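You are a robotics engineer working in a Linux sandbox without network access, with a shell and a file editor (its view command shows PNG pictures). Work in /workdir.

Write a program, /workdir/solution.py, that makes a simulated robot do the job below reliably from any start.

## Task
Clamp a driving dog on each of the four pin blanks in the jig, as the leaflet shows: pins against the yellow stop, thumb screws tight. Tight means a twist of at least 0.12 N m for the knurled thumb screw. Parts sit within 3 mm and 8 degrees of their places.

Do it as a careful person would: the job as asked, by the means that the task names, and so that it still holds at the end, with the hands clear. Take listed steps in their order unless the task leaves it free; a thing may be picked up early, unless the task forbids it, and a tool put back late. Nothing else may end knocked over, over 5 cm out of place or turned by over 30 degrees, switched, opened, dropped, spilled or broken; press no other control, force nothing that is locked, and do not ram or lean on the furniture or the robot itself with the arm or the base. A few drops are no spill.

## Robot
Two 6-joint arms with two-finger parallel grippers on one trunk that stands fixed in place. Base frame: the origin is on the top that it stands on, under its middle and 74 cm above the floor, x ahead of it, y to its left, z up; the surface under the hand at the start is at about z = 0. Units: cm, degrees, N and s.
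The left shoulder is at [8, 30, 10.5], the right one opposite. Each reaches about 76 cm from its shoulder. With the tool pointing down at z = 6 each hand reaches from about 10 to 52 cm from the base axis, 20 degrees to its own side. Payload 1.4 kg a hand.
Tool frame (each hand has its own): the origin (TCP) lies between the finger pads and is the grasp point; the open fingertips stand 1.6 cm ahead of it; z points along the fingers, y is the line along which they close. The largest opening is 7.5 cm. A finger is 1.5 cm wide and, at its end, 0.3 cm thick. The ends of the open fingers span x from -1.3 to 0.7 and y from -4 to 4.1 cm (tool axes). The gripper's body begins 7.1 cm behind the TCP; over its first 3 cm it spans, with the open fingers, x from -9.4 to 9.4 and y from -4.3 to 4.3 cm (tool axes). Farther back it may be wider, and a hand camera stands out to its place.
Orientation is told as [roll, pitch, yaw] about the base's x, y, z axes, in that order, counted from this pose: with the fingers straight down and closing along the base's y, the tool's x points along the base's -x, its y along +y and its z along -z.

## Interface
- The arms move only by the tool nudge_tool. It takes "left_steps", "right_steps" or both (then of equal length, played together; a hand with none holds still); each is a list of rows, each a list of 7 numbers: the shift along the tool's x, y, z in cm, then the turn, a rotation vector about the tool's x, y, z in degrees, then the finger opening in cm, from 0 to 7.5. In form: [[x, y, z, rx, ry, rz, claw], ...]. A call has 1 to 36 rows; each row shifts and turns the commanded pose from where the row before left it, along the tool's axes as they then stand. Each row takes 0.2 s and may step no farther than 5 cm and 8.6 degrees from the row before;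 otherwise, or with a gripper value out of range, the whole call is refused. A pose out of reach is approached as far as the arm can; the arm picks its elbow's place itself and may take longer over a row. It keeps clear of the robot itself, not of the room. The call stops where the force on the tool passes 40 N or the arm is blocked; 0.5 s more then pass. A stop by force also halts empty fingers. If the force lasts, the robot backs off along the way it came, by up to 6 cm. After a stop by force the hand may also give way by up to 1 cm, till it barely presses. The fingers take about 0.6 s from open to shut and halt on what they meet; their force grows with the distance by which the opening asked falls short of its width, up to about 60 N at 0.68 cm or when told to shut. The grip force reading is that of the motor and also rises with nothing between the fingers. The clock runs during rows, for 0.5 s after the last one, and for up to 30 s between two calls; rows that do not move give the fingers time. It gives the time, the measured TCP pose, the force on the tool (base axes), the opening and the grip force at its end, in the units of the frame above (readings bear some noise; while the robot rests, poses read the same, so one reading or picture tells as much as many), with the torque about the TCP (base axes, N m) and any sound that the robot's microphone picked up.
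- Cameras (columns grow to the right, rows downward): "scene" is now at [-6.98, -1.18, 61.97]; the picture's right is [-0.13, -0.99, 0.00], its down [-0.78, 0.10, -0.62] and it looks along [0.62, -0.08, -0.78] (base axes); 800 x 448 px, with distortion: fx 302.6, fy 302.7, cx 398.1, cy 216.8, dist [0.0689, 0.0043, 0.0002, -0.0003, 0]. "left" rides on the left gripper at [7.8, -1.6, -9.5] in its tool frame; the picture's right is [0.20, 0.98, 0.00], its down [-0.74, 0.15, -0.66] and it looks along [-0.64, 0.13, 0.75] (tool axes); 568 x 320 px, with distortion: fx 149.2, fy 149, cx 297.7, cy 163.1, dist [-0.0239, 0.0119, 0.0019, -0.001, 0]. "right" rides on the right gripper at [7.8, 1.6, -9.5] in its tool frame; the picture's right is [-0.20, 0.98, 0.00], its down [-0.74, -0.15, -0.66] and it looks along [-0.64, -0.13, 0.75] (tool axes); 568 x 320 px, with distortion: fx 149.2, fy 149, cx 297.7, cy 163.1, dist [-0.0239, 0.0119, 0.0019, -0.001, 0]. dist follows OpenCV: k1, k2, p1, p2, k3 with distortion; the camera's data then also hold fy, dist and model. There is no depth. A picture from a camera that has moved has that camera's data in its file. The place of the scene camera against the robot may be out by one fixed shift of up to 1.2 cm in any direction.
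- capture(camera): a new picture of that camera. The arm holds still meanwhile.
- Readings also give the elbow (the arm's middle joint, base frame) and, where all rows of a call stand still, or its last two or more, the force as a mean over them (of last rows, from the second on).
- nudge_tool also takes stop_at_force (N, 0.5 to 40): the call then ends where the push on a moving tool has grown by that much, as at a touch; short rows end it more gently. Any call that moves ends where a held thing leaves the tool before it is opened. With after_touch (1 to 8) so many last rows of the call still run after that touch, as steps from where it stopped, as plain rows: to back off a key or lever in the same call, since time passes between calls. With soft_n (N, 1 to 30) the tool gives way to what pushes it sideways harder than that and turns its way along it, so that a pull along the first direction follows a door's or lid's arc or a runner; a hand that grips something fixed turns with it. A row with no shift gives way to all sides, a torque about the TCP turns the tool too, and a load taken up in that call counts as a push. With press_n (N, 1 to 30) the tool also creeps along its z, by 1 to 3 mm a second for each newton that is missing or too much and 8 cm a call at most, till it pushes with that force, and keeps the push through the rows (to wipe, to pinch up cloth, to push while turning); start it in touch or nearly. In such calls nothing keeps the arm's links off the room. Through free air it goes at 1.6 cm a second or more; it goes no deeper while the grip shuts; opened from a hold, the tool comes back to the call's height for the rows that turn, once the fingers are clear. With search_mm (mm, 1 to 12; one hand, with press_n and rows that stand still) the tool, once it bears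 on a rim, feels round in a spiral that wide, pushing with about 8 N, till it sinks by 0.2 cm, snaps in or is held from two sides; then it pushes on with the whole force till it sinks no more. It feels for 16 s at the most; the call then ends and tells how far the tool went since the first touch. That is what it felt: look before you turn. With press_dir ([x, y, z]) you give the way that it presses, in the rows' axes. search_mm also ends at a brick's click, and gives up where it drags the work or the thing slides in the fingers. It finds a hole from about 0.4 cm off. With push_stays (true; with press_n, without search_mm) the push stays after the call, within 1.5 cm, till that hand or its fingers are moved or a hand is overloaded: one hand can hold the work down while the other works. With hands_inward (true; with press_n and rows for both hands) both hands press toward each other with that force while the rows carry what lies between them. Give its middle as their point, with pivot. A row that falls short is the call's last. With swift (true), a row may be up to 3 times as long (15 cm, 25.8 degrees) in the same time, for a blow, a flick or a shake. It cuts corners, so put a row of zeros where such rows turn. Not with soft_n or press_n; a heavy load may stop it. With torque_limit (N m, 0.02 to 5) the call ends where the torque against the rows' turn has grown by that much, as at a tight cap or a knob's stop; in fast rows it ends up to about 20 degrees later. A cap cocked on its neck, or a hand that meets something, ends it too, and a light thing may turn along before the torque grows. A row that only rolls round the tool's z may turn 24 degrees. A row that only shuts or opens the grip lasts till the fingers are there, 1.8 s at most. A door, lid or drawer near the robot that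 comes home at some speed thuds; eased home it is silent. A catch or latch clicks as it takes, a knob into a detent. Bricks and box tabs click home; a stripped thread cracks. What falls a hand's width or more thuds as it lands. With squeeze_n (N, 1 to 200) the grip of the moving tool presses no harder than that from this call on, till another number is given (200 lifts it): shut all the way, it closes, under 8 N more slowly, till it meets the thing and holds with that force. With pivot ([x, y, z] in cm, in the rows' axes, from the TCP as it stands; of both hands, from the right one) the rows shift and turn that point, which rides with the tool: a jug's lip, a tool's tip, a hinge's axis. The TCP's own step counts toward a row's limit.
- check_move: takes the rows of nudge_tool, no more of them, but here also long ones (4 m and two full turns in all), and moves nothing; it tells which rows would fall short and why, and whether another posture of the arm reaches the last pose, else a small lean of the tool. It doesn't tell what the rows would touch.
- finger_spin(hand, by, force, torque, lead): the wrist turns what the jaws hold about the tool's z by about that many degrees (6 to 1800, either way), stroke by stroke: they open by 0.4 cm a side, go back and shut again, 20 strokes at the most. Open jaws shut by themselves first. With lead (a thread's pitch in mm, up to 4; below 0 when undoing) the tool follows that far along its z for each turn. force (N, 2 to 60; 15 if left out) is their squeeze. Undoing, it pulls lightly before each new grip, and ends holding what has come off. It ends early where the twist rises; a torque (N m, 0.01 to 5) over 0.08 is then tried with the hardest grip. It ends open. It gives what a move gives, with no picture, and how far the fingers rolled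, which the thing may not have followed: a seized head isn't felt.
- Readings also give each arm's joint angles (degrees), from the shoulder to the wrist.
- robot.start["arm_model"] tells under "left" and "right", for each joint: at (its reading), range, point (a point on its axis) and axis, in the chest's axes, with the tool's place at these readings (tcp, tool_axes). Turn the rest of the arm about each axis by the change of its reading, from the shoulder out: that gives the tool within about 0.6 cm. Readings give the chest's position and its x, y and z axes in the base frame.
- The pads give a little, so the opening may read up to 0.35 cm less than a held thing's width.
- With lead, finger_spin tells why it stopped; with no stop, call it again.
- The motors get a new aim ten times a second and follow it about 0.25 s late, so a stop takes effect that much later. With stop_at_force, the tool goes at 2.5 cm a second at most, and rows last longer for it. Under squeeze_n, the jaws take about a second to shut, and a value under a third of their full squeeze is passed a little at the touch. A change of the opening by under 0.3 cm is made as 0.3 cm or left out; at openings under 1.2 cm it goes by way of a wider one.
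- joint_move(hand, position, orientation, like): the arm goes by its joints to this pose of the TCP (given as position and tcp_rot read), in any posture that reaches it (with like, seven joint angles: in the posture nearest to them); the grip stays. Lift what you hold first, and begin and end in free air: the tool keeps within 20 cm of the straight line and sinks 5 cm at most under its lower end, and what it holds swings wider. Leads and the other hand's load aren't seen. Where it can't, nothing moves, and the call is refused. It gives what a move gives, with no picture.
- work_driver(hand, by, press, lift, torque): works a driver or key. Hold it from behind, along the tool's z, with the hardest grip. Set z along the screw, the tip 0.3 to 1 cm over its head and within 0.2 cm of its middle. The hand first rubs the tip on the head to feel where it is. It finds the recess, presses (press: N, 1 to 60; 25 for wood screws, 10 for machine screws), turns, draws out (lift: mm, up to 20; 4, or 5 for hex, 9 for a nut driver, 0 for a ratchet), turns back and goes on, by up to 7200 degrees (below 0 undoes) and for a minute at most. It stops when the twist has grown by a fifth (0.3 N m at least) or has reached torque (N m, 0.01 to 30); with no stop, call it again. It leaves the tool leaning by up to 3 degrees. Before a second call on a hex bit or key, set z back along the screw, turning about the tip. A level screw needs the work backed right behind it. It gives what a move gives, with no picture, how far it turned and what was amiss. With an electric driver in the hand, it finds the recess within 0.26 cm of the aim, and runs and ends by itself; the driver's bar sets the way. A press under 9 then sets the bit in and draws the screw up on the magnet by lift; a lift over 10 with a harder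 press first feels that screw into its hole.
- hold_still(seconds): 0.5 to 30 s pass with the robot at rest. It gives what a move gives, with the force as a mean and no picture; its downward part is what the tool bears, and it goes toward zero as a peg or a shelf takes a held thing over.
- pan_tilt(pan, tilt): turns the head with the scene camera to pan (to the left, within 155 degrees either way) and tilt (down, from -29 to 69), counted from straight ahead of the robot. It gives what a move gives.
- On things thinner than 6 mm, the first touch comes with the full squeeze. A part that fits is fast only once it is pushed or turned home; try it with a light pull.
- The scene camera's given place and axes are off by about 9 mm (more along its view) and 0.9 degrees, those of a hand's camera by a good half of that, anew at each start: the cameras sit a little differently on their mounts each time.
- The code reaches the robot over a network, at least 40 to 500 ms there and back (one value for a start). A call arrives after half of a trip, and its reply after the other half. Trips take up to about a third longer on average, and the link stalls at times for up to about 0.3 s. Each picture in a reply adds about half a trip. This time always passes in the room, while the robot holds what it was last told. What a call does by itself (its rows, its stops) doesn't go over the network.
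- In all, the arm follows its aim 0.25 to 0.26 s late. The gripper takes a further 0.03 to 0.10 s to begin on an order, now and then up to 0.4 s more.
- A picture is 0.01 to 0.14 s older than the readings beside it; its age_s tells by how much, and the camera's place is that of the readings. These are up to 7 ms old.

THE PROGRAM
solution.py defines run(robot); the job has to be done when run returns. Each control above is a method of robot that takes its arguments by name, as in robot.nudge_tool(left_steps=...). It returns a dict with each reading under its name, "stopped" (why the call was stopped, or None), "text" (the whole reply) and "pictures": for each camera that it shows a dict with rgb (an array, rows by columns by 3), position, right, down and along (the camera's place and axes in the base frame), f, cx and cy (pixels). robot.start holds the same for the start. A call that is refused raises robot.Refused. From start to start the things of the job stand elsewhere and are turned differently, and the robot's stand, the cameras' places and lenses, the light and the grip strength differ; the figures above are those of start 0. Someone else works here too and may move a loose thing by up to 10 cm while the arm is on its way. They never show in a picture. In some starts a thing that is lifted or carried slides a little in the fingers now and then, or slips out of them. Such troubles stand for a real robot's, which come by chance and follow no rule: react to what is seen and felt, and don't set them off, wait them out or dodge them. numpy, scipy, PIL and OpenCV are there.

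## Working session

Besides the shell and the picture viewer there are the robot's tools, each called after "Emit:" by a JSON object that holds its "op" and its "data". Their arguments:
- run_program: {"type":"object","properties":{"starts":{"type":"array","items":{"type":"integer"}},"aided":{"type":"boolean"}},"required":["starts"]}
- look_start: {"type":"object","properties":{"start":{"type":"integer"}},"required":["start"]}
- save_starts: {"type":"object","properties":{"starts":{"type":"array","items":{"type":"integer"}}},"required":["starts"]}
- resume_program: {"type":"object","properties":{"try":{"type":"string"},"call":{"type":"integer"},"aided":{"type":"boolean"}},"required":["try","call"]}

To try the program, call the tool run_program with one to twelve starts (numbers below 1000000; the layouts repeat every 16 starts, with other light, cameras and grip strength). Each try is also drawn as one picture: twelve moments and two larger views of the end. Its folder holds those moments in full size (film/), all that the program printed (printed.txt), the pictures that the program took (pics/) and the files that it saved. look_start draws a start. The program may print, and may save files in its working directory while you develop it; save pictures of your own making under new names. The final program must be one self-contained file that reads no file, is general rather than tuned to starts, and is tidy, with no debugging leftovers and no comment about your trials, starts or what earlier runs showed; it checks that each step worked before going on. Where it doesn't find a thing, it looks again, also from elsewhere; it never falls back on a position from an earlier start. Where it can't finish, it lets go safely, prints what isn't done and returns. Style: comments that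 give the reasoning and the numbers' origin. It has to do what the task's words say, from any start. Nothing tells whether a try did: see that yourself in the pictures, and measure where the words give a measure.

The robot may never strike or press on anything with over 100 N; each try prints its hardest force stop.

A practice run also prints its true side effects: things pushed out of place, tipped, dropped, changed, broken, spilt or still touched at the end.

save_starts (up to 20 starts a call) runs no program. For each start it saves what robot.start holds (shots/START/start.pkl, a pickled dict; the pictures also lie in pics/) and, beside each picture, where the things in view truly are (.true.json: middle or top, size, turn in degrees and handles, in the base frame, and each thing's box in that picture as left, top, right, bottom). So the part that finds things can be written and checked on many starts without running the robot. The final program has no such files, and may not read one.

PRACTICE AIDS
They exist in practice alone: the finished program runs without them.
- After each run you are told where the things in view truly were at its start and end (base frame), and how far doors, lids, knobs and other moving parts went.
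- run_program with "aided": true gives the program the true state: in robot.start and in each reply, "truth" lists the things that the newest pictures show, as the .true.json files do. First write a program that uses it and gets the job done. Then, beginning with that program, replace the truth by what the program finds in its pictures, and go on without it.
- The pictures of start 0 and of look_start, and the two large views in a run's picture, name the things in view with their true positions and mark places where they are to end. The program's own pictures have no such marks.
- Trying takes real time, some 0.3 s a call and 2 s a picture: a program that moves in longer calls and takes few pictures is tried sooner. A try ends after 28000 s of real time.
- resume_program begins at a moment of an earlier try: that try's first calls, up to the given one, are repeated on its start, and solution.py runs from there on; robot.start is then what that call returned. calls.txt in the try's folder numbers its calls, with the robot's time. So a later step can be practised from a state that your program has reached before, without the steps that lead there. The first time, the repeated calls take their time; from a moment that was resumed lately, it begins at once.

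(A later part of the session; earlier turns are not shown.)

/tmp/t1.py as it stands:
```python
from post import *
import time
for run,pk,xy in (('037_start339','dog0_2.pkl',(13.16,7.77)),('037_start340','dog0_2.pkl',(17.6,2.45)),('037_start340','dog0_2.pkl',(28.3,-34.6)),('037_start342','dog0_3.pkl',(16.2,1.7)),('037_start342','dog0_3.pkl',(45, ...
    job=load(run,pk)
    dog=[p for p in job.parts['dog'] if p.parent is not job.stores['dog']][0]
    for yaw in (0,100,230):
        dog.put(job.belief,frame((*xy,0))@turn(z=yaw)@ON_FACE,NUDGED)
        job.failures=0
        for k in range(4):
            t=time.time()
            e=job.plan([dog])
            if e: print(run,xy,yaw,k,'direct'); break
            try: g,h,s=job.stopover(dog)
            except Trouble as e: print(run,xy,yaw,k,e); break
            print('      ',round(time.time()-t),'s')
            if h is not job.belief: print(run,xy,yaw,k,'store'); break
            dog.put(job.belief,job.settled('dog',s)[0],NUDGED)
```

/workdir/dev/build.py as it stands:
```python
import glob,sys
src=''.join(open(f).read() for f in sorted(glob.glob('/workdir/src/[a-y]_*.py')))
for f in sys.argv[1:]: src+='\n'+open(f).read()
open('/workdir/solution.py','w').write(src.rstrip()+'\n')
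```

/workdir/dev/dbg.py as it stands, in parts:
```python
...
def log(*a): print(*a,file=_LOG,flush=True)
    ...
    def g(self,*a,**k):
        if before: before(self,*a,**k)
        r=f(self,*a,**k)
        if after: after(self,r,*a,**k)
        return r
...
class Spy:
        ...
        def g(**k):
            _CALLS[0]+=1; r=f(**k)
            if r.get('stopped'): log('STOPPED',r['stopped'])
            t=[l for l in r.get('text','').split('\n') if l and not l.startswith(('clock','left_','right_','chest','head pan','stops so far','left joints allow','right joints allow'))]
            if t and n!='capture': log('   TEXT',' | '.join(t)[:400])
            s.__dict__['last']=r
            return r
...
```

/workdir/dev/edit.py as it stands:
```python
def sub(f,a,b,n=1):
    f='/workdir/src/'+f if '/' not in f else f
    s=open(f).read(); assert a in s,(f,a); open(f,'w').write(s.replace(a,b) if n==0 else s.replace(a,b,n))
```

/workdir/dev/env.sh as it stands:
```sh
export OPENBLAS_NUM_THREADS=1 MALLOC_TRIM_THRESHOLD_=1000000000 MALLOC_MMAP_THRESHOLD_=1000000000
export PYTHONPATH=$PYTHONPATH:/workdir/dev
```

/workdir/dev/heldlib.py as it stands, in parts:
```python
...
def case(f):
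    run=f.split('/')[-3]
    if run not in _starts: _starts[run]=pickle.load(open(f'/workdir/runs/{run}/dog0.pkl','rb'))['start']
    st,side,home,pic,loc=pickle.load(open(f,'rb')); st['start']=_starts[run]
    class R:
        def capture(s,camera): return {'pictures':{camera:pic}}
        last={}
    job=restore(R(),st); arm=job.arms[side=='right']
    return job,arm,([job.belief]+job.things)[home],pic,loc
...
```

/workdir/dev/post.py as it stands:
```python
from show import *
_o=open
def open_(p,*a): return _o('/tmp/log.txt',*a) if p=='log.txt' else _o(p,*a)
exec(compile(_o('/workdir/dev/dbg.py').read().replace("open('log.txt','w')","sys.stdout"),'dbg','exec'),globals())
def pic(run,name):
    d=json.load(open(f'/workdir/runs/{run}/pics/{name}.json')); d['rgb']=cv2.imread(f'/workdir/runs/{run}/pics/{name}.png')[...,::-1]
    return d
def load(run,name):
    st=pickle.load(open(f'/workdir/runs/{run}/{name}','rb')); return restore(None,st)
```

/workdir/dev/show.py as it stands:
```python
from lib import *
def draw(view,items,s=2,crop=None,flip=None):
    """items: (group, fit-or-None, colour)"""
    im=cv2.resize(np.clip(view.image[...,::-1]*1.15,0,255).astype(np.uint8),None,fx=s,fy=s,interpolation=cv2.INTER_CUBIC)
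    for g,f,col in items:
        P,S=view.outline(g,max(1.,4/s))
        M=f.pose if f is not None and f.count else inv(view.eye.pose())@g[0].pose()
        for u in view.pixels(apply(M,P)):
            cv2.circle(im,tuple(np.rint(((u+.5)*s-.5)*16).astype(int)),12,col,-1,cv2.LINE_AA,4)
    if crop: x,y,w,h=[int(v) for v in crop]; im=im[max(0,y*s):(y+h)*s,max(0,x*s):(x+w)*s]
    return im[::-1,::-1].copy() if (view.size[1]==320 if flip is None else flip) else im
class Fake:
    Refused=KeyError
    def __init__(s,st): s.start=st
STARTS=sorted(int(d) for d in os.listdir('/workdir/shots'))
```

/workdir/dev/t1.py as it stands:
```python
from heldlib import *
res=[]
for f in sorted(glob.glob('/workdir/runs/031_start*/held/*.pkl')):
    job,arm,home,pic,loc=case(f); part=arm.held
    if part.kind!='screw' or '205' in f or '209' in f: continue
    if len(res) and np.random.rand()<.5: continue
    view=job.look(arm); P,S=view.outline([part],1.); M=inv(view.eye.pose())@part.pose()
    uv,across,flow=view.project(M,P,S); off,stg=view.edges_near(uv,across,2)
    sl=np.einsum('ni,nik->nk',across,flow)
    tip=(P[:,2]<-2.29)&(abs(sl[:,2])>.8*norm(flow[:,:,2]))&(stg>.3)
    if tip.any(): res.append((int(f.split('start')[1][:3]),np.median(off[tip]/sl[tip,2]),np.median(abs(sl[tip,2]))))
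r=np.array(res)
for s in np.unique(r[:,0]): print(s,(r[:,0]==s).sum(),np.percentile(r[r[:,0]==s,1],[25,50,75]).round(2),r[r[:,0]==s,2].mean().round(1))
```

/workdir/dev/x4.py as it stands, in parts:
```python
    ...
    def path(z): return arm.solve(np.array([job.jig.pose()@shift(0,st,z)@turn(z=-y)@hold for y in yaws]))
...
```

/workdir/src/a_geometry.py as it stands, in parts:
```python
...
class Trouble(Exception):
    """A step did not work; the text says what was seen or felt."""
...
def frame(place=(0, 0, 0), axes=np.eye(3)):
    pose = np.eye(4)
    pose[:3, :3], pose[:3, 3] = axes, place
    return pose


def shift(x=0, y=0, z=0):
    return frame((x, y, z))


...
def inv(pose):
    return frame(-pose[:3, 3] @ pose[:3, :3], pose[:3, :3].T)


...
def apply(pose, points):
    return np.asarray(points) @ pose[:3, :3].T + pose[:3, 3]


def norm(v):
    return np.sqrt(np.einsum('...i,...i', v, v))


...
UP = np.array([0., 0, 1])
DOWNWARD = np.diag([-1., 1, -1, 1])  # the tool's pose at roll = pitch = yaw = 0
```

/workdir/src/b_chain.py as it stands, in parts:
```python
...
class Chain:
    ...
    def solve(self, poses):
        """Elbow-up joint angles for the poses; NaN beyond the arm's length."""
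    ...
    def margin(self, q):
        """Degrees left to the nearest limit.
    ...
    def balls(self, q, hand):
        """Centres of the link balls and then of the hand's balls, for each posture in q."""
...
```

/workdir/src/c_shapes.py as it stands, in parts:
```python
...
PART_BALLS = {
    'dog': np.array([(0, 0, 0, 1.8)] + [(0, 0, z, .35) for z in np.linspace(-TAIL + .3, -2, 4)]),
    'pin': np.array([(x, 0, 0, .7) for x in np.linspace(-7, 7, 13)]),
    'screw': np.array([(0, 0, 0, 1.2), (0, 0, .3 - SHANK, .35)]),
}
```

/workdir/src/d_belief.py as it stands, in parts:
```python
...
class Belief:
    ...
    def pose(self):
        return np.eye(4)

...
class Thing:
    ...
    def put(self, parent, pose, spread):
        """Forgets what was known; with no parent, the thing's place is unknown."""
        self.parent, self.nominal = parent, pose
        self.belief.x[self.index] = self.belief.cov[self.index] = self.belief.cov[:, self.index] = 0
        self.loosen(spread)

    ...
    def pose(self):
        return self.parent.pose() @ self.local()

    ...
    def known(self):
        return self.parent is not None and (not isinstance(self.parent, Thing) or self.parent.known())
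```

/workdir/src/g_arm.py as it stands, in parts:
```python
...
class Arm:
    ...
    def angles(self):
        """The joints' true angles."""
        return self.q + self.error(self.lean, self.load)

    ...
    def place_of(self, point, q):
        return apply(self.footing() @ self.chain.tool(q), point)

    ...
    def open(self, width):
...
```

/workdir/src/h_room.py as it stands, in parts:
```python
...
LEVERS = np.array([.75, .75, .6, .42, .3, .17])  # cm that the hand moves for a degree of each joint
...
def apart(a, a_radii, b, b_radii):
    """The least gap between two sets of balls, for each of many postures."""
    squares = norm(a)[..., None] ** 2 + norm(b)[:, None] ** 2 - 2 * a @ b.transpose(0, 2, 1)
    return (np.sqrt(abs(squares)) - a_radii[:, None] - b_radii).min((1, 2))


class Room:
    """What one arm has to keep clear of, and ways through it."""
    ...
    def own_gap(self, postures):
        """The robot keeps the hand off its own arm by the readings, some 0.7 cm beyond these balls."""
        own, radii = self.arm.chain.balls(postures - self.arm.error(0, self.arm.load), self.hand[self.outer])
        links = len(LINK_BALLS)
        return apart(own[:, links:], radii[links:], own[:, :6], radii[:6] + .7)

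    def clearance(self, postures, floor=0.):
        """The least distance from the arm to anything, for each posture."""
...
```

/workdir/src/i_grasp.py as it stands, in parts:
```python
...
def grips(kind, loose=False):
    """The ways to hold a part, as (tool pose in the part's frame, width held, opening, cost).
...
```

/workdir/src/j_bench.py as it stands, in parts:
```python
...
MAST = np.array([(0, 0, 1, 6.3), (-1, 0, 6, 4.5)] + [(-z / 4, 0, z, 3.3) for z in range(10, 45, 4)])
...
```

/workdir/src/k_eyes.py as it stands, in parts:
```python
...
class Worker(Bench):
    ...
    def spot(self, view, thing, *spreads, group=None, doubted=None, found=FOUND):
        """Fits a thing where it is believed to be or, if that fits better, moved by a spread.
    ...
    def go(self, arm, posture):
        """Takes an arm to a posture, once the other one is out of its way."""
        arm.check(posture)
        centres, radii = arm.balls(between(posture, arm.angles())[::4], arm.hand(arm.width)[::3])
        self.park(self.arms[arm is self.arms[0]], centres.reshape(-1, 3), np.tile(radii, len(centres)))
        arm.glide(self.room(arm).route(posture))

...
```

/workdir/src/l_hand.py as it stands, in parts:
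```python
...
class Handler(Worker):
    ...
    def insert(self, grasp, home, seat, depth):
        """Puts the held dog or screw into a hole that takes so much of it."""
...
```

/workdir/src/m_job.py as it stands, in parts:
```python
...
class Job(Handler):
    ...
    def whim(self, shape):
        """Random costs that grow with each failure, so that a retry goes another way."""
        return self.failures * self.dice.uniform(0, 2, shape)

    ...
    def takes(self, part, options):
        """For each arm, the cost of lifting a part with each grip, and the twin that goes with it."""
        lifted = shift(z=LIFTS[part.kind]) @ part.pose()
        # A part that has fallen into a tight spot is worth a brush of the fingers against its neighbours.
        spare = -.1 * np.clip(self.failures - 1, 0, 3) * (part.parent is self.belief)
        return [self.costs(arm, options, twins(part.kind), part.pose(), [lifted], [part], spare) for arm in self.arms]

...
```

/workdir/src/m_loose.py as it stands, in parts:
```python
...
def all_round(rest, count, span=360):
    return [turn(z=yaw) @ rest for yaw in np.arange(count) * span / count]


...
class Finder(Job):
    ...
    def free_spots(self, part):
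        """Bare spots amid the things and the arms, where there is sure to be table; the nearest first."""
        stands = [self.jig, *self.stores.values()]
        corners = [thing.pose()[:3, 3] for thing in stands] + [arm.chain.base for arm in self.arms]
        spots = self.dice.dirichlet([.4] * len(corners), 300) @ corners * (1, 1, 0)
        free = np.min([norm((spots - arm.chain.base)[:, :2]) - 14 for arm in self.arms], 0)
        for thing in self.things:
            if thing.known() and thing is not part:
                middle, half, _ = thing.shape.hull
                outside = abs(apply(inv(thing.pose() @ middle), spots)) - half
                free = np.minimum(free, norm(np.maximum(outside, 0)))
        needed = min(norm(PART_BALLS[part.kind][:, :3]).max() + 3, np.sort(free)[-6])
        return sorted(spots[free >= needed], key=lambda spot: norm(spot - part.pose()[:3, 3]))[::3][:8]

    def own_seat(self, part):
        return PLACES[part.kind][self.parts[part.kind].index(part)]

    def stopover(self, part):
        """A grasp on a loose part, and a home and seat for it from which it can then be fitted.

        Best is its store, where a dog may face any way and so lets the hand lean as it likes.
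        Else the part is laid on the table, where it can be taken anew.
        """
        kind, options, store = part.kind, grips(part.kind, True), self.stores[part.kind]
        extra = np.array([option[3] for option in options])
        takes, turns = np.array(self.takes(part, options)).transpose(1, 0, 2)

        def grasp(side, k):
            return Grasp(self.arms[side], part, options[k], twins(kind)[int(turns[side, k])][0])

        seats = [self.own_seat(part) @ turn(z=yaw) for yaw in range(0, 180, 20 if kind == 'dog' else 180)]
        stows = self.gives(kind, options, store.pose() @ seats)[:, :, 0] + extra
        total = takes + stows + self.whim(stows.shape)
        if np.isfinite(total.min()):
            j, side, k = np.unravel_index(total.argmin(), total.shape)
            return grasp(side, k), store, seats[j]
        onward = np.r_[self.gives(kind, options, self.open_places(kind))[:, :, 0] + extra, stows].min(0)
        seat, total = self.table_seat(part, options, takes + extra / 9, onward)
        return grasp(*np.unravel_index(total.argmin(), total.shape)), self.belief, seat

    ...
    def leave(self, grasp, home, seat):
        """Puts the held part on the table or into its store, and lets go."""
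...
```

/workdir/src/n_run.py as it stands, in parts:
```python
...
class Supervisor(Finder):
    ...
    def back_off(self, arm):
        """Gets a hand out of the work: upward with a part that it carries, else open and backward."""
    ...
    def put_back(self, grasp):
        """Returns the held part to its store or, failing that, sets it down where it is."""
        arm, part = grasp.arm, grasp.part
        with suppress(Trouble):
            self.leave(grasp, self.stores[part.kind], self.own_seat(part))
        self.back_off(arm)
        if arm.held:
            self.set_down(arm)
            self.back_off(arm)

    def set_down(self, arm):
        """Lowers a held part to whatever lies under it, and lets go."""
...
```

```bash
cd /workdir; . dev/env.sh; ls runs/039_start373/trouble*.pkl runs/039_start377/trouble*.pkl runs/039_start374/trouble*.pkl | xargs -n1 basename | tr '\n' ' '; cat > /tmp/t2.py <<'EOF'
from post import *
import glob
for run in ('039_start373','039_start377'):
    for f in sorted(glob.glob(f'/workdir/runs/{run}/trouble*.pkl'),key=lambda f:int(f.split('trouble')[1][:-4])):
        job=load(run,f.split('/')[-1]); g=job.errand[0]; arm=g.arm
        if g.part.kind!='dog' or not g.part.known() or arm.held: continue
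        room=Room(job,arm,g.opening,[g.part],alone=True)
        q=arm.solve(np.array([g.part.pose()@g.hold@shift(z=-b) for b in (0,2.5,4.5)]))
        c,r=arm.balls(q,room.hand)
        print(run,f.split('/')[-1],'now',arm.q.round(0),'gap now',room.own_gap(arm.angles()[None]),'goal',q[0].round(0),'own',room.own_gap(q),'mast',apart(c[:,2:],r[2:],MAST[None,:,:3],MAST[:,3]),'w',arm.width)
EOF
python /tmp/t2.py 2>&1 | cut -c1-260; grep -B12 -A1 "^PUTBACK" runs/039_start374/log.txt | grep -v "fingers q" | sed 's/ lead \[.*//; s/\[ */[/g; s/  */ /g' | cut -c1-170 | head -16; grep -B3 "^SETDOWN" runs/039_start37[47]/log.txt | sed 's/ lead \[.*//; s/\[ */[/g; s/  */ /g' | cut -c1-170
```

```text
trouble14.pkl trouble146.pkl trouble213.pkl trouble33.pkl trouble39.pkl trouble105.pkl trouble18.pkl trouble348.pkl trouble365.pkl trouble52.pkl trouble64.pkl trouble91.pkl trouble14.pkl trouble140.pkl trouble246.pkl trouble96.pkl 039_start373 trouble33.pkl now [ 18. -36. 141.  70.  85. -45.] gap now [0.8] goal [ 20. -32. 151.  57.  85. -42.] own [0.7 0.7 0.8] mast [19.22 20.07 20.89] w 4.48
039_start373 trouble39.pkl now [ 18. -36. 141.  69.  85. -45.] gap now [0.81] goal [ 20. -32. 151.  57.  85. -42.] own [0.71 0.66 0.76] mast [19.21 20.06 20.88] w 4.48
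039_start377 trouble140.pkl now [105. -24. 148.  56. 118. -91.] gap now [3.43] goal [  98.  -19.  155.   39.  118. -101.] own [4.9  4.11 3.56] mast [4.1  3.98 3.86] w 4.45
-- view 22 right call 50 [34.19 -46.72 9.92]
 TRUTH {'centre': [35.4, -46.1, 8.1], 'size': [3.1, 1.4, 6.5], 'yaw': -90.0, 'tilt': 54, 'foot_top_z': [4.9, 11.3]}
 jig q=0.81 n=875 s=1.1 moved [0. 0. 0.01 0.01 -0.01 -0.01] z 0.0
 dog q=0.48 n=40 s=0.1 moved [-0. -0.02 0.02 0.2 0. -0. ] in jig [0.03 -10.53 9.21] [-57.29 -0.12 -0.99]
 move right n=1 short [0. 0. 0. 0.06 0. 0. ] q [-34. 12.8 94.6 64.3 97.1 54. ] tw -0.01 w 1.38
 trim left 0.018
-- view 23 right call 52 [34.17 -46.7 9.92]
 TRUTH {'centre': [35.4, -46.1, 8.1], 'size': [3.1, 1.4, 6.5], 'yaw': -90.0, 'tilt': 54, 'foot_top_z': [4.9, 11.3]}
 jig q=0.82 n=874 s=2.0 moved [0. 0.01 0.01 0.02 -0.01 -0. ] z 0.0
 dog q=0.52 n=39 s=0.1 moved [-0. -0.02 0.01 0.21 0.01 0. ] in jig [0.01 -10.52 9.21] [-57.29 -0.11 -0.97]
RECOVER the dog has slid in the fingers ['fit_next', 'fit_next', 'place', 'insert', 'probe', 'see_held', 'see_held', 'seek_held']
SAVED trouble52.pkl call 52
PUTBACK
SETDOWN
runs/039_start374/log.txt-RECOVER the dog has slid in the fingers ['fit_next', 'fit_next', 'place', 'insert', 'probe', 'see_held', 'see_held', 'seek_held']
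runs/039_start374/log.txt-SAVED trouble52.pkl call 52
runs/039_start374/log.txt-PUTBACK
runs/039_start374/log.txt:SETDOWN
--
runs/039_start377/log.txt-SAVED trouble96.pkl call 96
runs/039_start377/log.txt- move right n=9 short [-0.13 -0.4 0.2 -0.25 0. -0.38] q [-42.8 -7.1 123.3 51.4 28.9 -90.1] tw -0.03 w 3.12
runs/039_start377/log.txt-PUTBACK
runs/039_start377/log.txt:SETDOWN
```

```bash
cd /workdir; . dev/env.sh; cat > /tmp/e4.py <<'EOF'
import sys; sys.path.insert(0,'/workdir/dev')
from edit import sub
sub('m_loose.py','''        free = np.min([norm((spots - arm.chain.base)[:, :2]) - 14 for arm in self.arms], 0)
''','''        # A hand cannot lean freely within 14 cm of a shoulder or of the head's post.
        free = np.min([norm((spots - foot)[:, :2]) - 14 for foot in (*corners[-2:], MAST[0, :3])], 0)
''')
sub('m_loose.py','''        takes, turns = np.array(self.takes(part, options)).transpose(1, 0, 2)
''','''        takes, turns = np.array(self.takes(part, options)).transpose(1, 0, 2)
        takes += self.whim(takes.shape)
''')
sub('m_loose.py','''        total = takes + stows + self.whim(stows.shape)
''','''        total = takes + stows
''')
sub('n_run.py','''        """Returns the held part to its store or, failing that, sets it down where it is."""
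        arm, part = grasp.arm, grasp.part
        with suppress(Trouble):
            self.leave(grasp, self.stores[part.kind], self.own_seat(part))
        self.back_off(arm)
        if arm.held:
            self.set_down(arm)
            self.back_off(arm)
''','''        """Returns the held part to its store or, failing that, sets it down on the bare table."""
        arm, part = grasp.arm, grasp.part
        with suppress(Trouble):
            self.leave(grasp, self.stores[part.kind], self.own_seat(part))
        self.back_off(arm)
        if arm.held:
            with suppress(Trouble):
                self.go(arm, self.over_table(arm))
            self.set_down(arm)
            self.back_off(arm)

    def over_table(self, arm):
        """The posture with the most room in which an upright hand holds its part over a free spot."""
        poses = [frame(spot + 10 * UP) @ axes for spot in self.free_spots(arm.held) for axes in all_round(DOWNWARD, 12)]
        postures = arm.solve(np.array(poses))
        postures = postures[arm.margin(postures) > 10]
        if not len(postures):
            raise Trouble('no free spot is within reach')
        room = self.room(arm, alone=True).clearance(postures)
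        return postures[np.argmax(room - norm((postures - arm.angles()) * LEVERS) / 50)]
''')
EOF
python /tmp/e4.py; python dev/build.py; cat > /tmp/t3.py <<'EOF'
from post import *
for run,pk in (('039_start374','trouble52.pkl'),('039_start377','trouble96.pkl'),('039_start368','trouble%s.pkl'),('039_start371','trouble%s.pkl')):
    if '%' in pk:
        job=load(run,'dog0.pkl'); part=job.parts['dog'][0]
        for arm in job.arms:
            arm.held=part; old=part.parent,part.nominal; part.put(arm,inv(grips('dog')[200][0]),0)
            try: q=job.over_table(arm); print(run,arm.side,q.round(),arm.place_of((0,0,0),q))
            except Trouble as e: print(run,arm.side,e)
            arm.held=None; part.put(*old,0)
        print(np.array(job.free_spots(part))[:,:2].round().tolist())
        continue
    job=load(run,pk); arm=job.errand[0].arm
    q=job.over_table(arm); print(run,arm.side,q.round(),arm.place_of((0,0,0),q), np.array(job.free_spots(arm.held))[:,:2].round().tolist())
EOF
python /tmp/t3.py 2>&1 | cut -c1-260; cat dev/x10.py
```

```text
039_start374 right [ 45. -12. 121.  72.  90.  75.] [ 17.3 -12.6  10. ] [[18.0, -10.0], [20.0, 1.0]]
039_start377 right [  72.   25.   79.   76.   89. -108.] [22.25  6.44 10.  ] [[26.0, 7.0], [20.0, 7.0]]
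Traceback (most recent call last):
  File "/tmp/t3.py", line 6, in <module>
    arm.held=part; old=part.parent,part.nominal; part.put(arm,inv(grips('dog')[200][0]),0)
                                                                  ~~~~~~~~~~~~^^^^^
IndexError: list index out of range
# resume from a saved state: dev/resume.txt names the pickle
def run(robot):
    st=pickle.load(open(RESUME,'rb')); job=restore(robot,st)
    for a in job.arms: a.read(robot.start)
    job.survey=lambda:None
    if 'trouble' in RESUME:
        job.failures=1; job.recover(Trouble('resumed'))
    if 'ONLY' in globals():
        trouble=None
        for _ in range(8):
            try:
                if trouble: job.recover(trouble)
                job.fit_next(ONLY); break
            except Trouble as e:
                print('Trouble',e); trouble=e; job.failures+=1
    else: job.work()
    job.finish(); print(job.done)
run=guarded(run)
```

```bash
cd /workdir; . dev/env.sh; python - <<'EOF'
import sys; sys.path.insert(0,'/workdir/dev')
from edit import sub
sub('m_loose.py','len(corners), 300)','len(corners), 600)')
sub('m_loose.py','np.sort(free)[-6])','np.sort(free)[-24])')
sub('m_loose.py','''[::3][:8]''','''[::4][:8]''')
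EOF
python dev/build.py; cat > /tmp/t3.py <<'EOF'
from post import *
for run in ('039_start368','039_start370','039_start371','039_start374','039_start377','039_start373'):
    job=load(run,'dog0.pkl'); part=job.parts['dog'][0]
    for arm in job.arms:
        arm.held=part; old=part.parent,part.nominal; part.put(arm,inv([g for g in grips('dog') if g[1]>1 and g[3]==0][0][0]),0)
        try: q=job.over_table(arm); print(run,arm.side,q.round(),arm.place_of((0,0,0),q))
        except Trouble as e: print(run,arm.side,e)
        arm.held=None; part.put(*old,0)
    spots=np.array(job.free_spots(part))
    free=np.min([norm(np.maximum(abs(apply(inv(t.pose()@t.shape.hull[0]),spots))-t.shape.hull[1],0)) for t in job.things if t.known()],0)
    print('   ',spots[:,:2].round().tolist(),free.round(1))
EOF
python /tmp/t3.py 2>&1 | cut -c1-260
```

```text
039_start368 left [22. 20. 87. 73. 90. 22.] [35.09 16.34 10.  ]
039_start368 right [ 28.   4. 106.  70.  90.  28.] [ 27.13 -16.38  10.  ]
    [[19.0, 2.0], [21.0, 4.0], [18.0, 6.0], [30.0, -14.0], [35.0, 12.0], [43.0, 11.0]] [4.4 5.1 4.9 5.  4.9 4.6]
039_start370 left [ 17.  29.  73.  77.  90. 107.] [44.42 14.19 10.  ]
039_start370 right [ 28.   4. 106.  70.  90.  28.] [ 27.04 -16.25  10.  ]
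    [[21.0, 2.0], [19.0, 6.0], [25.0, -16.0], [21.0, 9.0], [19.0, 12.0], [17.0, 13.0]] [5.5 7.1 6.5 5.2 6.3 8.5]
039_start371 left [ 64. -16. 124.  72.  90.  34.] [10.81 14.2  10.  ]
039_start371 right [-57.  18.  89.  73.  90.   3.] [ 23.02 -55.92  10.  ]
    [[21.0, -57.0], [17.0, -56.0], [10.0, -46.0], [5.0, -48.0], [20.0, -18.0], [12.0, -12.0]] [2.5 2.5 2.4 4.7 2.5 2.6]
039_start374 left [51. 10. 99. 71. 90. 51.] [21.42  5.29 10.  ]
039_start374 right [ 36. -17. 124.  73.  90.  96.] [ 19.28 -14.85  10.  ]
    [[19.0, -16.0], [17.0, -12.0], [19.0, -10.0], [20.0, -5.0], [23.0, -3.0], [21.0, 1.0]] [5.9 6.1 4.9 6.5 4.9 7.7]
039_start377 left [41. 24. 81. 75. 90. 41.] [30.34  5.16 10.  ]
039_start377 right [ 51.  -9. 118.  70.  90.  51.] [ 16.02 -11.9   10.  ]
    [[29.0, 6.0], [26.0, 7.0], [21.0, 6.0], [21.0, 7.0], [21.0, 9.0], [18.0, 9.0]] [6.7 7.1 6.8 7.9 8.4 9. ]
039_start373 left [36. 25. 80. 75. 90. 96.] [34.87  3.7  10.  ]
039_start373 right [57. 27. 77. 76. 90. 87.] [23.45  5.15 10.  ]
    [[33.0, 5.0], [23.0, 5.0], [29.0, 6.0], [21.0, 6.0], [24.0, 7.0], [20.0, 8.0]] [ 7.5  7.5  7.4  8.9  8.9 10.7]
```

```bash
cd /workdir; . dev/env.sh; python - <<'EOF'
import sys; sys.path.insert(0,'/workdir/dev')
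from edit import sub
sub('m_loose.py','''        needed = min(norm(PART_BALLS[part.kind][:, :3]).max() + 3, np.sort(free)[-24])
        return sorted(spots[free >= needed], key=lambda spot: norm(spot - part.pose()[:3, 3]))[::4][:8]
''','''        needed, chosen = min(norm(PART_BALLS[part.kind][:, :3]).max() + 3, free.max() - 1.5), []
        for spot in sorted(spots[free >= needed], key=lambda spot: norm(spot - part.pose()[:3, 3])):
            if all(norm(spot - other) > 3 for other in chosen):
                chosen.append(spot)
        return chosen[:8]
''')
sub('m_loose.py','len(corners), 600)','len(corners), 2000)')
EOF
python dev/build.py; python /tmp/t3.py 2>&1 | cut -c1-260
```

```text
039_start368 left [19. 29. 74. 77. 90. 49.] [40.15 15.07 10.  ]
039_start368 right no free spot is within reach
    [[38.0, 14.0], [42.0, 14.0], [40.0, 18.0]] [ 7.5  7.4 10.5]
039_start370 left [ 17.  29.  73.  77.  90. 107.] [44.42 14.19 10.  ]
039_start370 right [24. 13. 96. 71. 90. 24.] [ 31.76 -16.55  10.  ]
    [[20.0, 9.0], [26.0, -16.0], [18.0, 11.0], [25.0, -20.0], [31.0, -16.0], [45.0, 14.0]] [7.  7.5 7.8 8.7 7.3 6.8]
039_start371 left no free spot is within reach
039_start371 right [-69.  13.  95.  71.  90. -39.] [ 14.06 -58.81  10.  ]
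    [[21.0, -56.0], [17.0, -59.0], [9.0, -50.0], [9.0, -47.0], [6.0, -49.0], [21.0, -19.0], [11.0, -13.0], [14.0, 11.0]] [ 3.   4.2  3.3  3.5  3.6  2.9  3.  10.3]
039_start374 left [51. 10. 99. 71. 90. 51.] [21.42  5.29 10.  ]
039_start374 right [ 46. -17. 124.  73.  90. 106.] [ 17.23 -12.47  10.  ]
    [[21.0, 4.0], [19.0, 10.0]] [ 8.8 13.8]
039_start377 left [41. 18. 89. 73. 90. 41.] [28.42  6.99 10.  ]
039_start377 right [61. 26. 78. 76. 90. 91.] [20.83  6.39 10.  ]
    [[30.0, 7.0], [27.0, 7.0], [23.0, 7.0], [20.0, 8.0], [22.0, 10.0]] [6.9 7.  6.9 8.7 7. ]
039_start373 left [38. 28. 75. 77. 90. 38.] [32.81  5.39 10.  ]
039_start373 right [54. 29. 74. 77. 90. 84.] [25.83  4.44 10.  ]
    [[30.0, 4.0], [35.0, 5.0], [27.0, 4.0], [22.0, 5.0], [24.0, 7.0], [21.0, 9.0], [19.0, 11.0]] [ 7.4  7.8  7.4  8.3  8.1  9.5 10.7]
```

```bash
cd /workdir; . dev/env.sh; python - <<'EOF'
import sys; sys.path.insert(0,'/workdir/dev')
from edit import sub
sub('m_loose.py','.max() + 3, free.max() - 1.5), []','.max() + 2, free.max() - 2), []')
sub('m_loose.py','if all(norm(spot - other) > 3 for','if all(norm(spot - other) > 4 for')
EOF
python dev/build.py; python /tmp/t3.py 2>&1 | cut -c1-260; sed -n '/def free_spots/,/def leave/p' src/m_loose.py
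```

```text
039_start368 left [19. 29. 74. 77. 90. 49.] [40.15 15.07 10.  ]
039_start368 right no free spot is within reach
    [[28.0, -16.0], [25.0, -19.0], [36.0, 14.0], [40.0, 16.0], [44.0, 15.0]] [6.4 7.2 6.5 8.9 8.8]
039_start370 left [ 17.  29.  73.  77.  90. 107.] [44.42 14.19 10.  ]
039_start370 right [24. 13. 96. 71. 90. 24.] [ 31.76 -16.55  10.  ]
    [[20.0, 6.0], [26.0, -15.0], [19.0, 11.0], [25.0, -20.0], [31.0, -15.0], [45.0, 14.0]] [6.9 6.6 7.4 8.7 6.4 6.8]
039_start371 left no free spot is within reach
039_start371 right [-57.  10.  99.  71.  90. -57.] [ 18.89 -56.67  10.  ]
    [[23.0, -56.0], [19.0, -58.0], [12.0, -56.0], [9.0, -50.0], [10.0, -46.0], [5.0, -50.0], [23.0, -19.0], [13.0, -15.0]] [2.6 2.5 2.6 2.7 2.8 2.5 2.6 2.4]
039_start374 left [51. 10. 99. 71. 90. 51.] [21.42  5.29 10.  ]
039_start374 right [ 36. -19. 126.  74.  90.  96.] [ 18.74 -15.36  10.  ]
    [[19.0, -8.0], [21.0, -4.0], [21.0, 4.0], [19.0, 10.0]] [ 6.3  6.3  8.8 13.8]
039_start377 left [41. 15. 94. 72. 90. 41.] [27.09  7.79 10.  ]
039_start377 right [59. 28. 76. 76. 90. 89.] [22.4   6.07 10.  ]
    [[29.0, 6.0], [24.0, 6.0], [20.0, 7.0], [18.0, 11.0]] [6.5 6.4 7.8 7.8]
039_start373 left [38. 23. 83. 74. 90. 38.] [30.92  6.82 10.  ]
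039_start373 right [ 48.  29.  74.  77.  90. 108.] [30.67  3.52 10.  ]
    [[31.0, 3.0], [26.0, 4.0], [35.0, 5.0], [22.0, 5.0], [29.0, 7.0], [25.0, 9.0], [20.0, 9.0], [17.0, 12.0]] [ 6.3  6.5  7.8  8.3  6.4  6.5 10.6 11.5]
    def free_spots(self, part):
        """Bare spots amid the things and the arms, where there is sure to be table; the nearest first."""
        stands = [self.jig, *self.stores.values()]
        corners = [thing.pose()[:3, 3] for thing in stands] + [arm.chain.base for arm in self.arms]
        spots = self.dice.dirichlet([.4] * len(corners), 2000) @ corners * (1, 1, 0)
        # A hand cannot lean freely within 14 cm of a shoulder or of the head's post.
        free = np.min([norm((spots - foot)[:, :2]) - 14 for foot in (*corners[-2:], MAST[0, :3])], 0)
        for thing in self.things:
            if thing.known() and thing is not part:
                middle, half, _ = thing.shape.hull
                outside = abs(apply(inv(thing.pose() @ middle), spots)) - half
                free = np.minimum(free, norm(np.maximum(outside, 0)))
        needed, chosen = min(norm(PART_BALLS[part.kind][:, :3]).max() + 2, free.max() - 2), []
        for spot in sorted(spots[free >= needed], key=lambda spot: norm(spot - part.pose()[:3, 3])):
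            if all(norm(spot - other) > 4 for other in chosen):
                chosen.append(spot)
        return chosen[:8]

    def own_seat(self, part):
        return PLACES[part.kind][self.parts[part.kind].index(part)]

    def stopover(self, part):
        """A grasp on a loose part, and a home and seat for it from which it can then be fitted.

        Best is its store, where a dog may face any way and so lets the hand lean as it likes.
        Else the part is laid on the table, where it can be taken anew.
        """
        kind, options, store = part.kind, grips(part.kind, True), self.stores[part.kind]
        extra = np.array([option[3] for option in options])
        takes, turns = np.array(self.takes(part, options)).transpose(1, 0, 2)
        takes += self.whim(takes.shape)

        def grasp(side, k):
            return Grasp(self.arms[side], part, options[k], twins(kind)[int(turns[side, k])][0])

        seats = [self.own_seat(part) @ turn(z=yaw) for yaw in range(0, 180, 20 if kind == 'dog' else 180)]
        stows = self.gives(kind, options, store.pose() @ seats)[:, :, 0] + extra
        total = takes + stows
        if np.isfinite(total.min()):
            j, side, k = np.unravel_index(total.argmin(), total.shape)
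            return grasp(side, k), store, seats[j]
        onward = np.r_[self.gives(kind, options, self.open_places(kind))[:, :, 0] + extra, stows].min(0)
        seat, total = self.table_seat(part, options, takes + extra / 9, onward)
        return grasp(*np.unravel_index(total.argmin(), total.shape)), self.belief, seat

    def table_seat(self, part, options, takes, onward):
        """The best pose on the table for changing grips, and each arm's cost of getting there with each grip."""
        kind, least, best, rests = part.kind, np.inf, None, []
        for rest in LAID[kind]:  # only the best few grips for either leg are worth trying
            barred = 99 * ~above_table(kind, options, rest)
            chosen = np.c_[np.argsort(takes + barred)[:, :25], np.argsort(onward + barred)[:, :60]]
            rests += [(pose, chosen) for pose in all_round(rest, 8)]
        for spot in self.free_spots(part):
            for pose, chosen in rests:
                seat, there = frame(spot) @ pose, np.full(takes.shape, np.inf)
                for arm, row, few in zip(self.arms, there, chosen):
                    row[few] = self.costs(arm, [options[k] for k in few], twins(kind), seat,
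                                          [shift(z=LIFTS[kind]) @ seat], [part])[0]
                cost = (takes + there).min() + min((there + onward).min(), 50) + self.dice.uniform()
                if cost < least:
                    least, best = cost, (seat, takes + there)
            if least < 25:
                break
        if not best:
            raise Trouble(f'the {kind} lies where no hand gets at it')
        return best

    def leave(self, grasp, home, seat):
```

```bash
cd /workdir; . dev/env.sh; python - <<'EOF'
import sys; sys.path.insert(0,'/workdir/dev')
from edit import sub
sub('m_loose.py','''        # A hand cannot lean freely within 14 cm of a shoulder or of the head's post.
        free = np.min([norm((spots - foot)[:, :2]) - 14 for foot in (*corners[-2:], MAST[0, :3])], 0)
''','''        # A hand cannot lean freely within 20 cm of a shoulder or of the head's post.
        spots = spots[np.min([norm((spots - foot)[:, :2]) for foot in (*corners[-2:], MAST[0, :3])], 0) > 20]
        free = np.full(len(spots), np.inf)
''')
sub('m_loose.py','.max() + 2, free.max() - 2), []','.max() + 1.5, free.max() - 1), []')
EOF
python dev/build.py; python /tmp/t3.py 2>&1 | cut -c1-260; timeout 400 python /tmp/t1.py 2>&1 | grep -v "^   " | cut -c1-130 | grep -v STOPOVER
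```

```text
039_start368 left [19. 29. 74. 77. 90. 49.] [40.15 15.07 10.  ]
039_start368 right [ 33.  13.  95.  71.  90. -27.] [ 31.61 -15.59  10.  ]
    [[27.0, -17.0], [24.0, -20.0], [36.0, 13.0], [40.0, 16.0], [44.0, 15.0], [49.0, 13.0]] [5.9 7.8 5.9 8.9 8.8 6.3]
039_start370 left [ 17.  29.  73.  77.  90. 107.] [44.42 14.19 10.  ]
039_start370 right [24. 13. 96. 71. 90. 24.] [ 31.76 -16.55  10.  ]
    [[20.0, 3.0], [26.0, -15.0], [19.0, 8.0], [17.0, 12.0], [25.0, -20.0], [30.0, -16.0], [41.0, 14.0]] [6.2 5.9 8.1 9.  8.7 6.7 5.9]
039_start371 left no free spot is within reach
039_start371 right [-69.  13.  95.  71.  90. -39.] [ 14.06 -58.81  10.  ]
    [[17.0, -59.0], [9.0, -50.0]] [4.2 3.3]
039_start374 left [51. 10. 99. 71. 90. 51.] [21.42  5.29 10.  ]
039_start374 right [ 46. -17. 124.  73.  90. 106.] [ 17.23 -12.47  10.  ]
    [[17.0, -13.0], [19.0, -8.0], [21.0, -4.0], [20.0, 2.0], [22.0, 6.0], [19.0, 10.0]] [ 6.1  6.2  6.3  8.9  9.5 13.8]
039_start377 left [41. 15. 94. 72. 90. 41.] [27.09  7.79 10.  ]
039_start377 right [58. 27. 76. 76. 90. 88.] [22.84  5.78 10.  ]
    [[29.0, 6.0], [24.0, 6.0], [19.0, 6.0], [24.0, 10.0], [20.0, 11.0]] [6.5 6.3 7.3 5.9 7.2]
039_start373 left [35. 27. 77. 76. 90. 35.] [33.49  7.5  10.  ]
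039_start373 right [ 47.  30.  72.  78.  90. 107.] [31.53  3.14 10.  ]
    [[16.0, -12.0], [33.0, 3.0], [27.0, 3.0], [20.0, 2.0], [30.0, 7.0], [22.0, 6.0], [25.0, 9.0], [20.0, 10.0]] [ 6.7  6.1  6.4  6.1  6.6  9.1  6.5 10.2]
037_start339 (13.16, 7.77) 0 0 store
037_start339 (13.16, 7.77) 100 2 store
037_start339 (13.16, 7.77) 230 1 store
PLAN dog 3 -> 10.5 left w=3.4 hold [-1.38  0.    0.22] z [-0.5   0.   -0.87]
037_start340 (17.6, 2.45) 0 0 direct
PLAN dog 3 -> 10.5 left w=3.4 hold [-1.38  0.    0.22] z [ 0.35  0.35 -0.87]
037_start340 (17.6, 2.45) 100 1 direct
037_start340 (17.6, 2.45) 230 0 store
037_start340 (28.3, -34.6) 0 0 the dog lies where no hand gets at it
037_start340 (28.3, -34.6) 100 1 store
037_start340 (28.3, -34.6) 230 1 store
PLAN dog 3 -> -10.5 right w=3.4 hold [-1.38  0.    0.22] z [-0.5   0.   -0.87]
037_start342 (16.2, 1.7) 0 0 direct
037_start342 (16.2, 1.7) 100 0 store
037_start342 (16.2, 1.7) 230 1 store
PLAN dog 3 -> -10.5 right w=3.4 hold [-1.38  0.    0.22] z [ 0.35 -0.35 -0.87]
037_start342 (45, -22) 0 1 direct
037_start342 (45, -22) 100 0 the dog lies where no hand gets at it
037_start342 (45, -22) 230 0 the dog lies where no hand gets at it
```

```bash
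cd /workdir; . dev/env.sh; python - <<'EOF'
import sys; sys.path.insert(0,'/workdir/dev')
from edit import sub
sub('m_loose.py','''        stands = [self.jig, *self.stores.values()]
        corners = [thing.pose()[:3, 3] for thing in stands] + [arm.chain.base for arm in self.arms]
        spots = self.dice.dirichlet([.4] * len(corners), 2000) @ corners * (1, 1, 0)
        # A hand cannot lean freely within 20 cm of a shoulder or of the head's post.
        spots = spots[np.min([norm((spots - foot)[:, :2]) for foot in (*corners[-2:], MAST[0, :3])], 0) > 20]
''','''        feet = [arm.chain.base for arm in self.arms]
        corners = [thing.pose()[:3, 3] for thing in (self.jig, *self.stores.values())]
        corners += [foot + (ahead, 0, 0) for foot in feet for ahead in (0, 20)]  # the hands begin farther out
        spots = self.dice.dirichlet([.25] * len(corners), 2000) @ corners * (1, 1, 0)
        # A hand cannot lean freely within 20 cm of a shoulder or of the head's post.
        spots = spots[np.min([norm((spots - foot)[:, :2]) for foot in (*feet, MAST[0, :3])], 0) > 20]
''')
EOF
python dev/build.py; python /tmp/t3.py 2>&1 | cut -c1-260; ls runs/039_start374/*.pkl runs/039_start377/*.pkl | xargs -n1 basename | tr '\n' ' '
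```

```text
039_start368 left [14. 26. 78. 76. 90. 14.] [39.24 20.76 10.  ]
039_start368 right [15. 21. 86. 74. 90. 15.] [ 37.02 -20.84  10.  ]
    [[28.0, -16.0], [23.0, -18.0], [26.0, -20.0], [30.0, -19.0], [35.0, -17.0], [27.0, -24.0], [39.0, -16.0], [35.0, 13.0]] [ 6.   5.8  8.5  9.8  8.  12.6  6.7  5.9]
039_start370 left [15. 27. 77. 76. 90. 15.] [39.35 19.83 10.  ]
039_start370 right [14. 21. 86. 74. 90. 14.] [ 37.05 -21.46  10.  ]
    [[20.0, 2.0], [25.0, -15.0], [19.0, 7.0], [23.0, -19.0], [30.0, -15.0], [19.0, 11.0], [28.0, -20.0], [25.0, -24.0]] [ 6.   5.8  7.1  6.5  5.8  6.9 10.5 11.8]
039_start371 left [ 13.  -5. 115.  70.  90.  13.] [25.77 24.55 10.  ]
039_start371 right [61. 28. 76. 77. 90. 91.] [21.07  6.86 10.  ]
    [[23.0, 7.0], [26.0, 10.0], [18.0, 10.0], [22.0, 11.0], [25.0, 15.0], [19.0, 14.0], [23.0, 18.0], [26.0, 21.0]] [ 5.8  9.3  8.5 10.3 14.2 12.7 17.1 20.3]
039_start374 left [33. 12. 98. 71. 90. 33.] [28.83 12.48 10.  ]
039_start374 right [ 45. -19. 125.  74.  90. 105.] [ 16.87 -13.16  10.  ]
    [[18.0, -14.0], [18.0, -9.0], [20.0, -4.0], [21.0, 1.0], [29.0, 6.0], [23.0, 6.0], [26.0, 9.0], [19.0, 8.0]] [ 6.   5.9  7.1  7.5  5.9  8.   9.6 13. ]
039_start377 left [38. 18. 89. 73. 90. 38.] [29.64  8.15 10.  ]
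039_start377 right [56. 30. 73. 78. 90. 86.] [24.93  5.45 10.  ]
    [[31.0, 5.0], [26.0, 6.0], [20.0, 5.0], [23.0, 9.0], [17.0, 11.0]] [5.8 6.4 5.8 7.6 8.2]
039_start373 left [32. 26. 79. 76. 90. 62.] [34.87  7.06 10.  ]
039_start373 right [ 46. -13. 122.  71.  90.  76.] [ 16.95 -12.65  10.  ]
    [[16.0, -12.0], [32.0, 3.0], [27.0, 3.0], [23.0, 3.0], [35.0, 7.0], [30.0, 7.0], [26.0, 7.0], [20.0, 6.0]] [6.3 5.8 5.8 6.2 7.2 6.6 7.5 9.7]
dog0.pkl dog0_1.pkl dog0_2.pkl dog0_3.pkl dog0_4.pkl dog0_5.pkl rec.pkl trouble105.pkl trouble18.pkl trouble348.pkl trouble365.pkl trouble52.pkl trouble64.pkl trouble91.pkl dog0.pkl dog0_1.pkl dog0_2.pkl dog0_3.pkl pin0.pkl rec.pkl screw0.pkl screw0_1.pkl trouble14.pkl trouble140.pkl trouble246.pkl trouble96.pkl 
```

```bash
cd /workdir; . dev/env.sh; cat > /tmp/r.py <<'EOF'
RESUME='/workdir/runs/039_start374/trouble52.pkl'; ONLY='dog'
EOF
sed -i 's/job.failures=1; job.recover/job.failures=2; job.recover/' dev/x10.py; python dev/build.py dev/dbg.py /tmp/r.py dev/x10.py; grep -n "^5[0-3]" runs/039_start374/calls.txt | cut -c1-120
```

```text
50:50 174.0 s capture
51:51 177.4 s nudge_tool
52:52 177.6 s capture
53:53 181.8 s nudge_tool
```

Emit:
{"op": "resume_program", "data": {"try": "039_start374", "call": 52, "aided": true}}

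```text
start 374: the program ran to its end; ended at 381 s after 74 calls; force stops 0; side effects: none; picture: runs/040_start374/film.png
truly, at the start (base frame, cm): tailed driving dog middle [35.5, -58.8, 3.7], turned -89.0 degrees; plain pin blank middle [36.9, -3.7, 2.6], turned -115.0 degrees; tailed driving dog middle [35.6, -65.2, 3.7], turned -89.0 degrees; plain pin blank middle [35.1, -7.5, 2.6], turned -115.0 degrees; tailed driving dog middle [41.9, -58.7, 3.7], turned -89.0 degrees; plain pin blank middle [33.3, -11.3, 2.6], turned -115.0 degrees; tailed driving dog middle [42.0, -65.1, 3.7], turned -89.0 degrees; plain pin blank middle [31.6, -15.1, 2.6], turned -115.0 degrees; knurled thumb screw middle [22.6, -59.5, 1.8], turned -77.0 degrees; knurled thumb screw middle [23.7, -64.6, 1.8], turned -77.0 degrees; knurled thumb screw middle [27.6, -58.4, 1.8], turned -77.0 degrees; knurled thumb screw middle [28.8, -63.4, 1.8], turned -77.0 degrees; leaflet middle [57.2, -32.0, 13.3], turned -87.0 degrees; pin rest middle [34.2, -9.4, 1.4], turned -115.0 degrees; brown crate middle [67.0, 15.5, 5.2], turned -87.0 degrees; dog block middle [38.8, -62.0, 1.4], turned -89.0 degrees
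truly, at the end (base frame, cm): plain pin blank middle [36.9, -3.7, 2.6], turned -115.0 degrees; plain pin blank middle [35.1, -7.5, 2.6], turned -115.0 degrees; plain pin blank middle [33.3, -11.3, 2.6], turned -115.0 degrees; plain pin blank middle [31.6, -15.1, 2.6], turned -115.0 degrees; knurled thumb screw middle [22.6, -59.5, 1.8], turned -77.0 degrees; knurled thumb screw middle [23.7, -64.6, 1.8], turned -77.0 degrees; knurled thumb screw middle [27.6, -58.4, 1.8], turned -77.0 degrees; pin rest middle [34.2, -9.4, 1.4], turned -115.0 degrees; brown crate middle [67.0, 15.5, 5.2], turned -87.0 degrees; leaflet middle [57.2, -32.0, 13.3], turned -87.0 degrees
{'dog': {-10.5}, 'pin': set(), 'screw': set()}
calls 126 views 24 real 204 cpu 87
```

```bash
cd /workdir; grep -E "^(DROP|HUNT|FOUND|STOPOVER|GAVE|RECOVER|PLAN|PUTBACK|SETDOWN)|ENTER|grip|dog q|dog NOT" runs/040_start374/log.txt | cut -c1-170 | tail -32; ls runs/040_start374/v*.jpg | tail -2
```

```text
RECOVER resumed []
PUTBACK
SETDOWN
HUNT dog [ 17.99 -13.56   3.55]
FOUND dog [ 17.81 -13.65   1.47] tilt 88.0
STOPOVER right w 1.38 z [-0.41  0.24 -0.88] -> dog block [3.2 3.2 5. ] [0. 0. 1.]
   dog q=0.72 n=63 s=0.3 moved [ 0.04 -0.01 -0.02  0.46  0.    1.58] in jig [-16.19  23.28   1.49] [29.14 49.31  1.56]
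   dog q=0.67 n=73 s=0.3 moved [-0.   -0.01 -0.01  1.08 -0.15  0.26] in jig [-16.19  23.28   1.49] [29.27 49.23  1.8 ]
   dog q=0.60 n=76 s=0.3 moved [ 0.   -0.03  0.    0.16 -0.04  0.02] in jig [-16.19  23.28   1.46] [29.29 49.21  1.81]
   grip 1.38
   dog q=0.73 n=55 s=0.3 moved [ 0.01 -0.02 -0.01  0.45 -0.21 -0.01] in jig [-15.98  23.37   5.63] [29.72 48.96  1.81]
   dog q=0.68 n=48 s=0.2 moved [ 0.01 -0.   -0.   -0.05  0.05 -0.04] in jig [  0.15 -21.37  11.2 ] [ 8.94 56.57  1.67]
   dog q=0.62 n=42 s=0.0 moved [ 0.    0.01 -0.   -0.08  0.01 -0.04] in jig [ -0.1  -21.43   9.12] [ 8.96 56.59  0.99]
   dog q=0.69 n=46 s=0.0 moved [ 0.    0.01 -0.   -0.1  -0.02 -0.01] in jig [  0.04 -21.69   7.7 ] [ 8.82 56.62  0.07]
   dog q=0.66 n=47 s=0.0 moved [-0.    0.   -0.   -0.05 -0.03  0.02] in jig [  0.16 -21.89   7.89] [ 8.76 56.62 -0.53]
   ENTER depth 0.69
   dog q=0.78 n=55 s=0.5 moved [ 0.02  0.   -0.01  0.05  0.21 -1.28] z 5.01
PLAN dog 3 -> -10.5 right w=1.38 hold [-0.   -0.5   1.11] z [ 0.26 -0.04 -0.97]
   dog q=0.66 n=60 s=0.2 moved [ 0.   -0.   -0.    0.22 -0.19 -0.25] z 5.01
   dog q=0.68 n=65 s=0.6 moved [ 0.   -0.   -0.    0.09 -0.23 -0.39] z 5.01
   dog q=0.70 n=70 s=0.9 moved [-0.01  0.   -0.    0.05 -0.12  0.11] z 5.01
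   grip 1.37
   dog q=0.63 n=49 s=0.3 moved [ 0.    0.02  0.02 -0.    0.02  0.01] in jig [ -0.01 -21.67   9.28] [-10.65 -56.3    0.06]
   dog q=0.78 n=48 s=0.2 moved [ 0.   -0.    0.01  0.04 -0.07 -0.01] in jig [-0.15 -9.85 14.17] [-57.3   -0.26   0.51]
   dog q=0.64 n=43 s=0.0 moved [-0.   -0.    0.    0.07  0.01 -0.05] in jig [ -0.07 -10.33  10.36] [-57.3  -0.1   0.4]
   dog q=0.74 n=40 s=0.0 moved [ 0.   -0.    0.    0.07 -0.   -0.05] in jig [  0.08 -10.43   9.27] [-57.29  -0.21  -1.23]
   dog q=0.72 n=41 s=0.0 moved [ 0.   -0.    0.    0.09  0.01 -0.02] in jig [  0.02 -10.52   9.27] [-57.29  -0.21  -1.13]
   ENTER depth 1.04
   dog q=0.84 n=64 s=1.1 moved [-0.02 -0.01 -0.   -0.09  0.7  -0.83] in jig [ -0.02 -10.51   5.64] [57.29 -0.83 -0.7 ]
runs/040_start374/v023.jpg
runs/040_start374/v024.jpg
```

```bash
cd /workdir; grep -H "Trouble" runs/0[0-3]*_start*/printed.txt | grep -i "block\|rest\|jig" | cut -c6-150 | head -20; echo; python - <<'EOF'
import glob,re
# large jumps of a store between fits
for f in sorted(glob.glob('runs/0[23]*_start*/log.txt')):
    out=[]
    for l in open(f):
        m=re.match(r'\s+(dog block|screw block|pin rest) q=.* moved \[\s*(\S+)\s+(\S+)',l)
        if m and (float(m[2])**2+float(m[3])**2)**.5>3.2: out.append(l.strip()[:70])
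    if out: print(f[5:-8],out[:2])
EOF
```

```text
024_start15/printed.txt:Trouble with a dog: right arm: stopped in row 4 (right hand): the arm was blocked; the commanded pose is now the measured

029_start1 ['pin rest q=0.74 n=491 s=13.4 moved [-2.84  1.59 -0.23 -0.66  4.41 -1.2']
```

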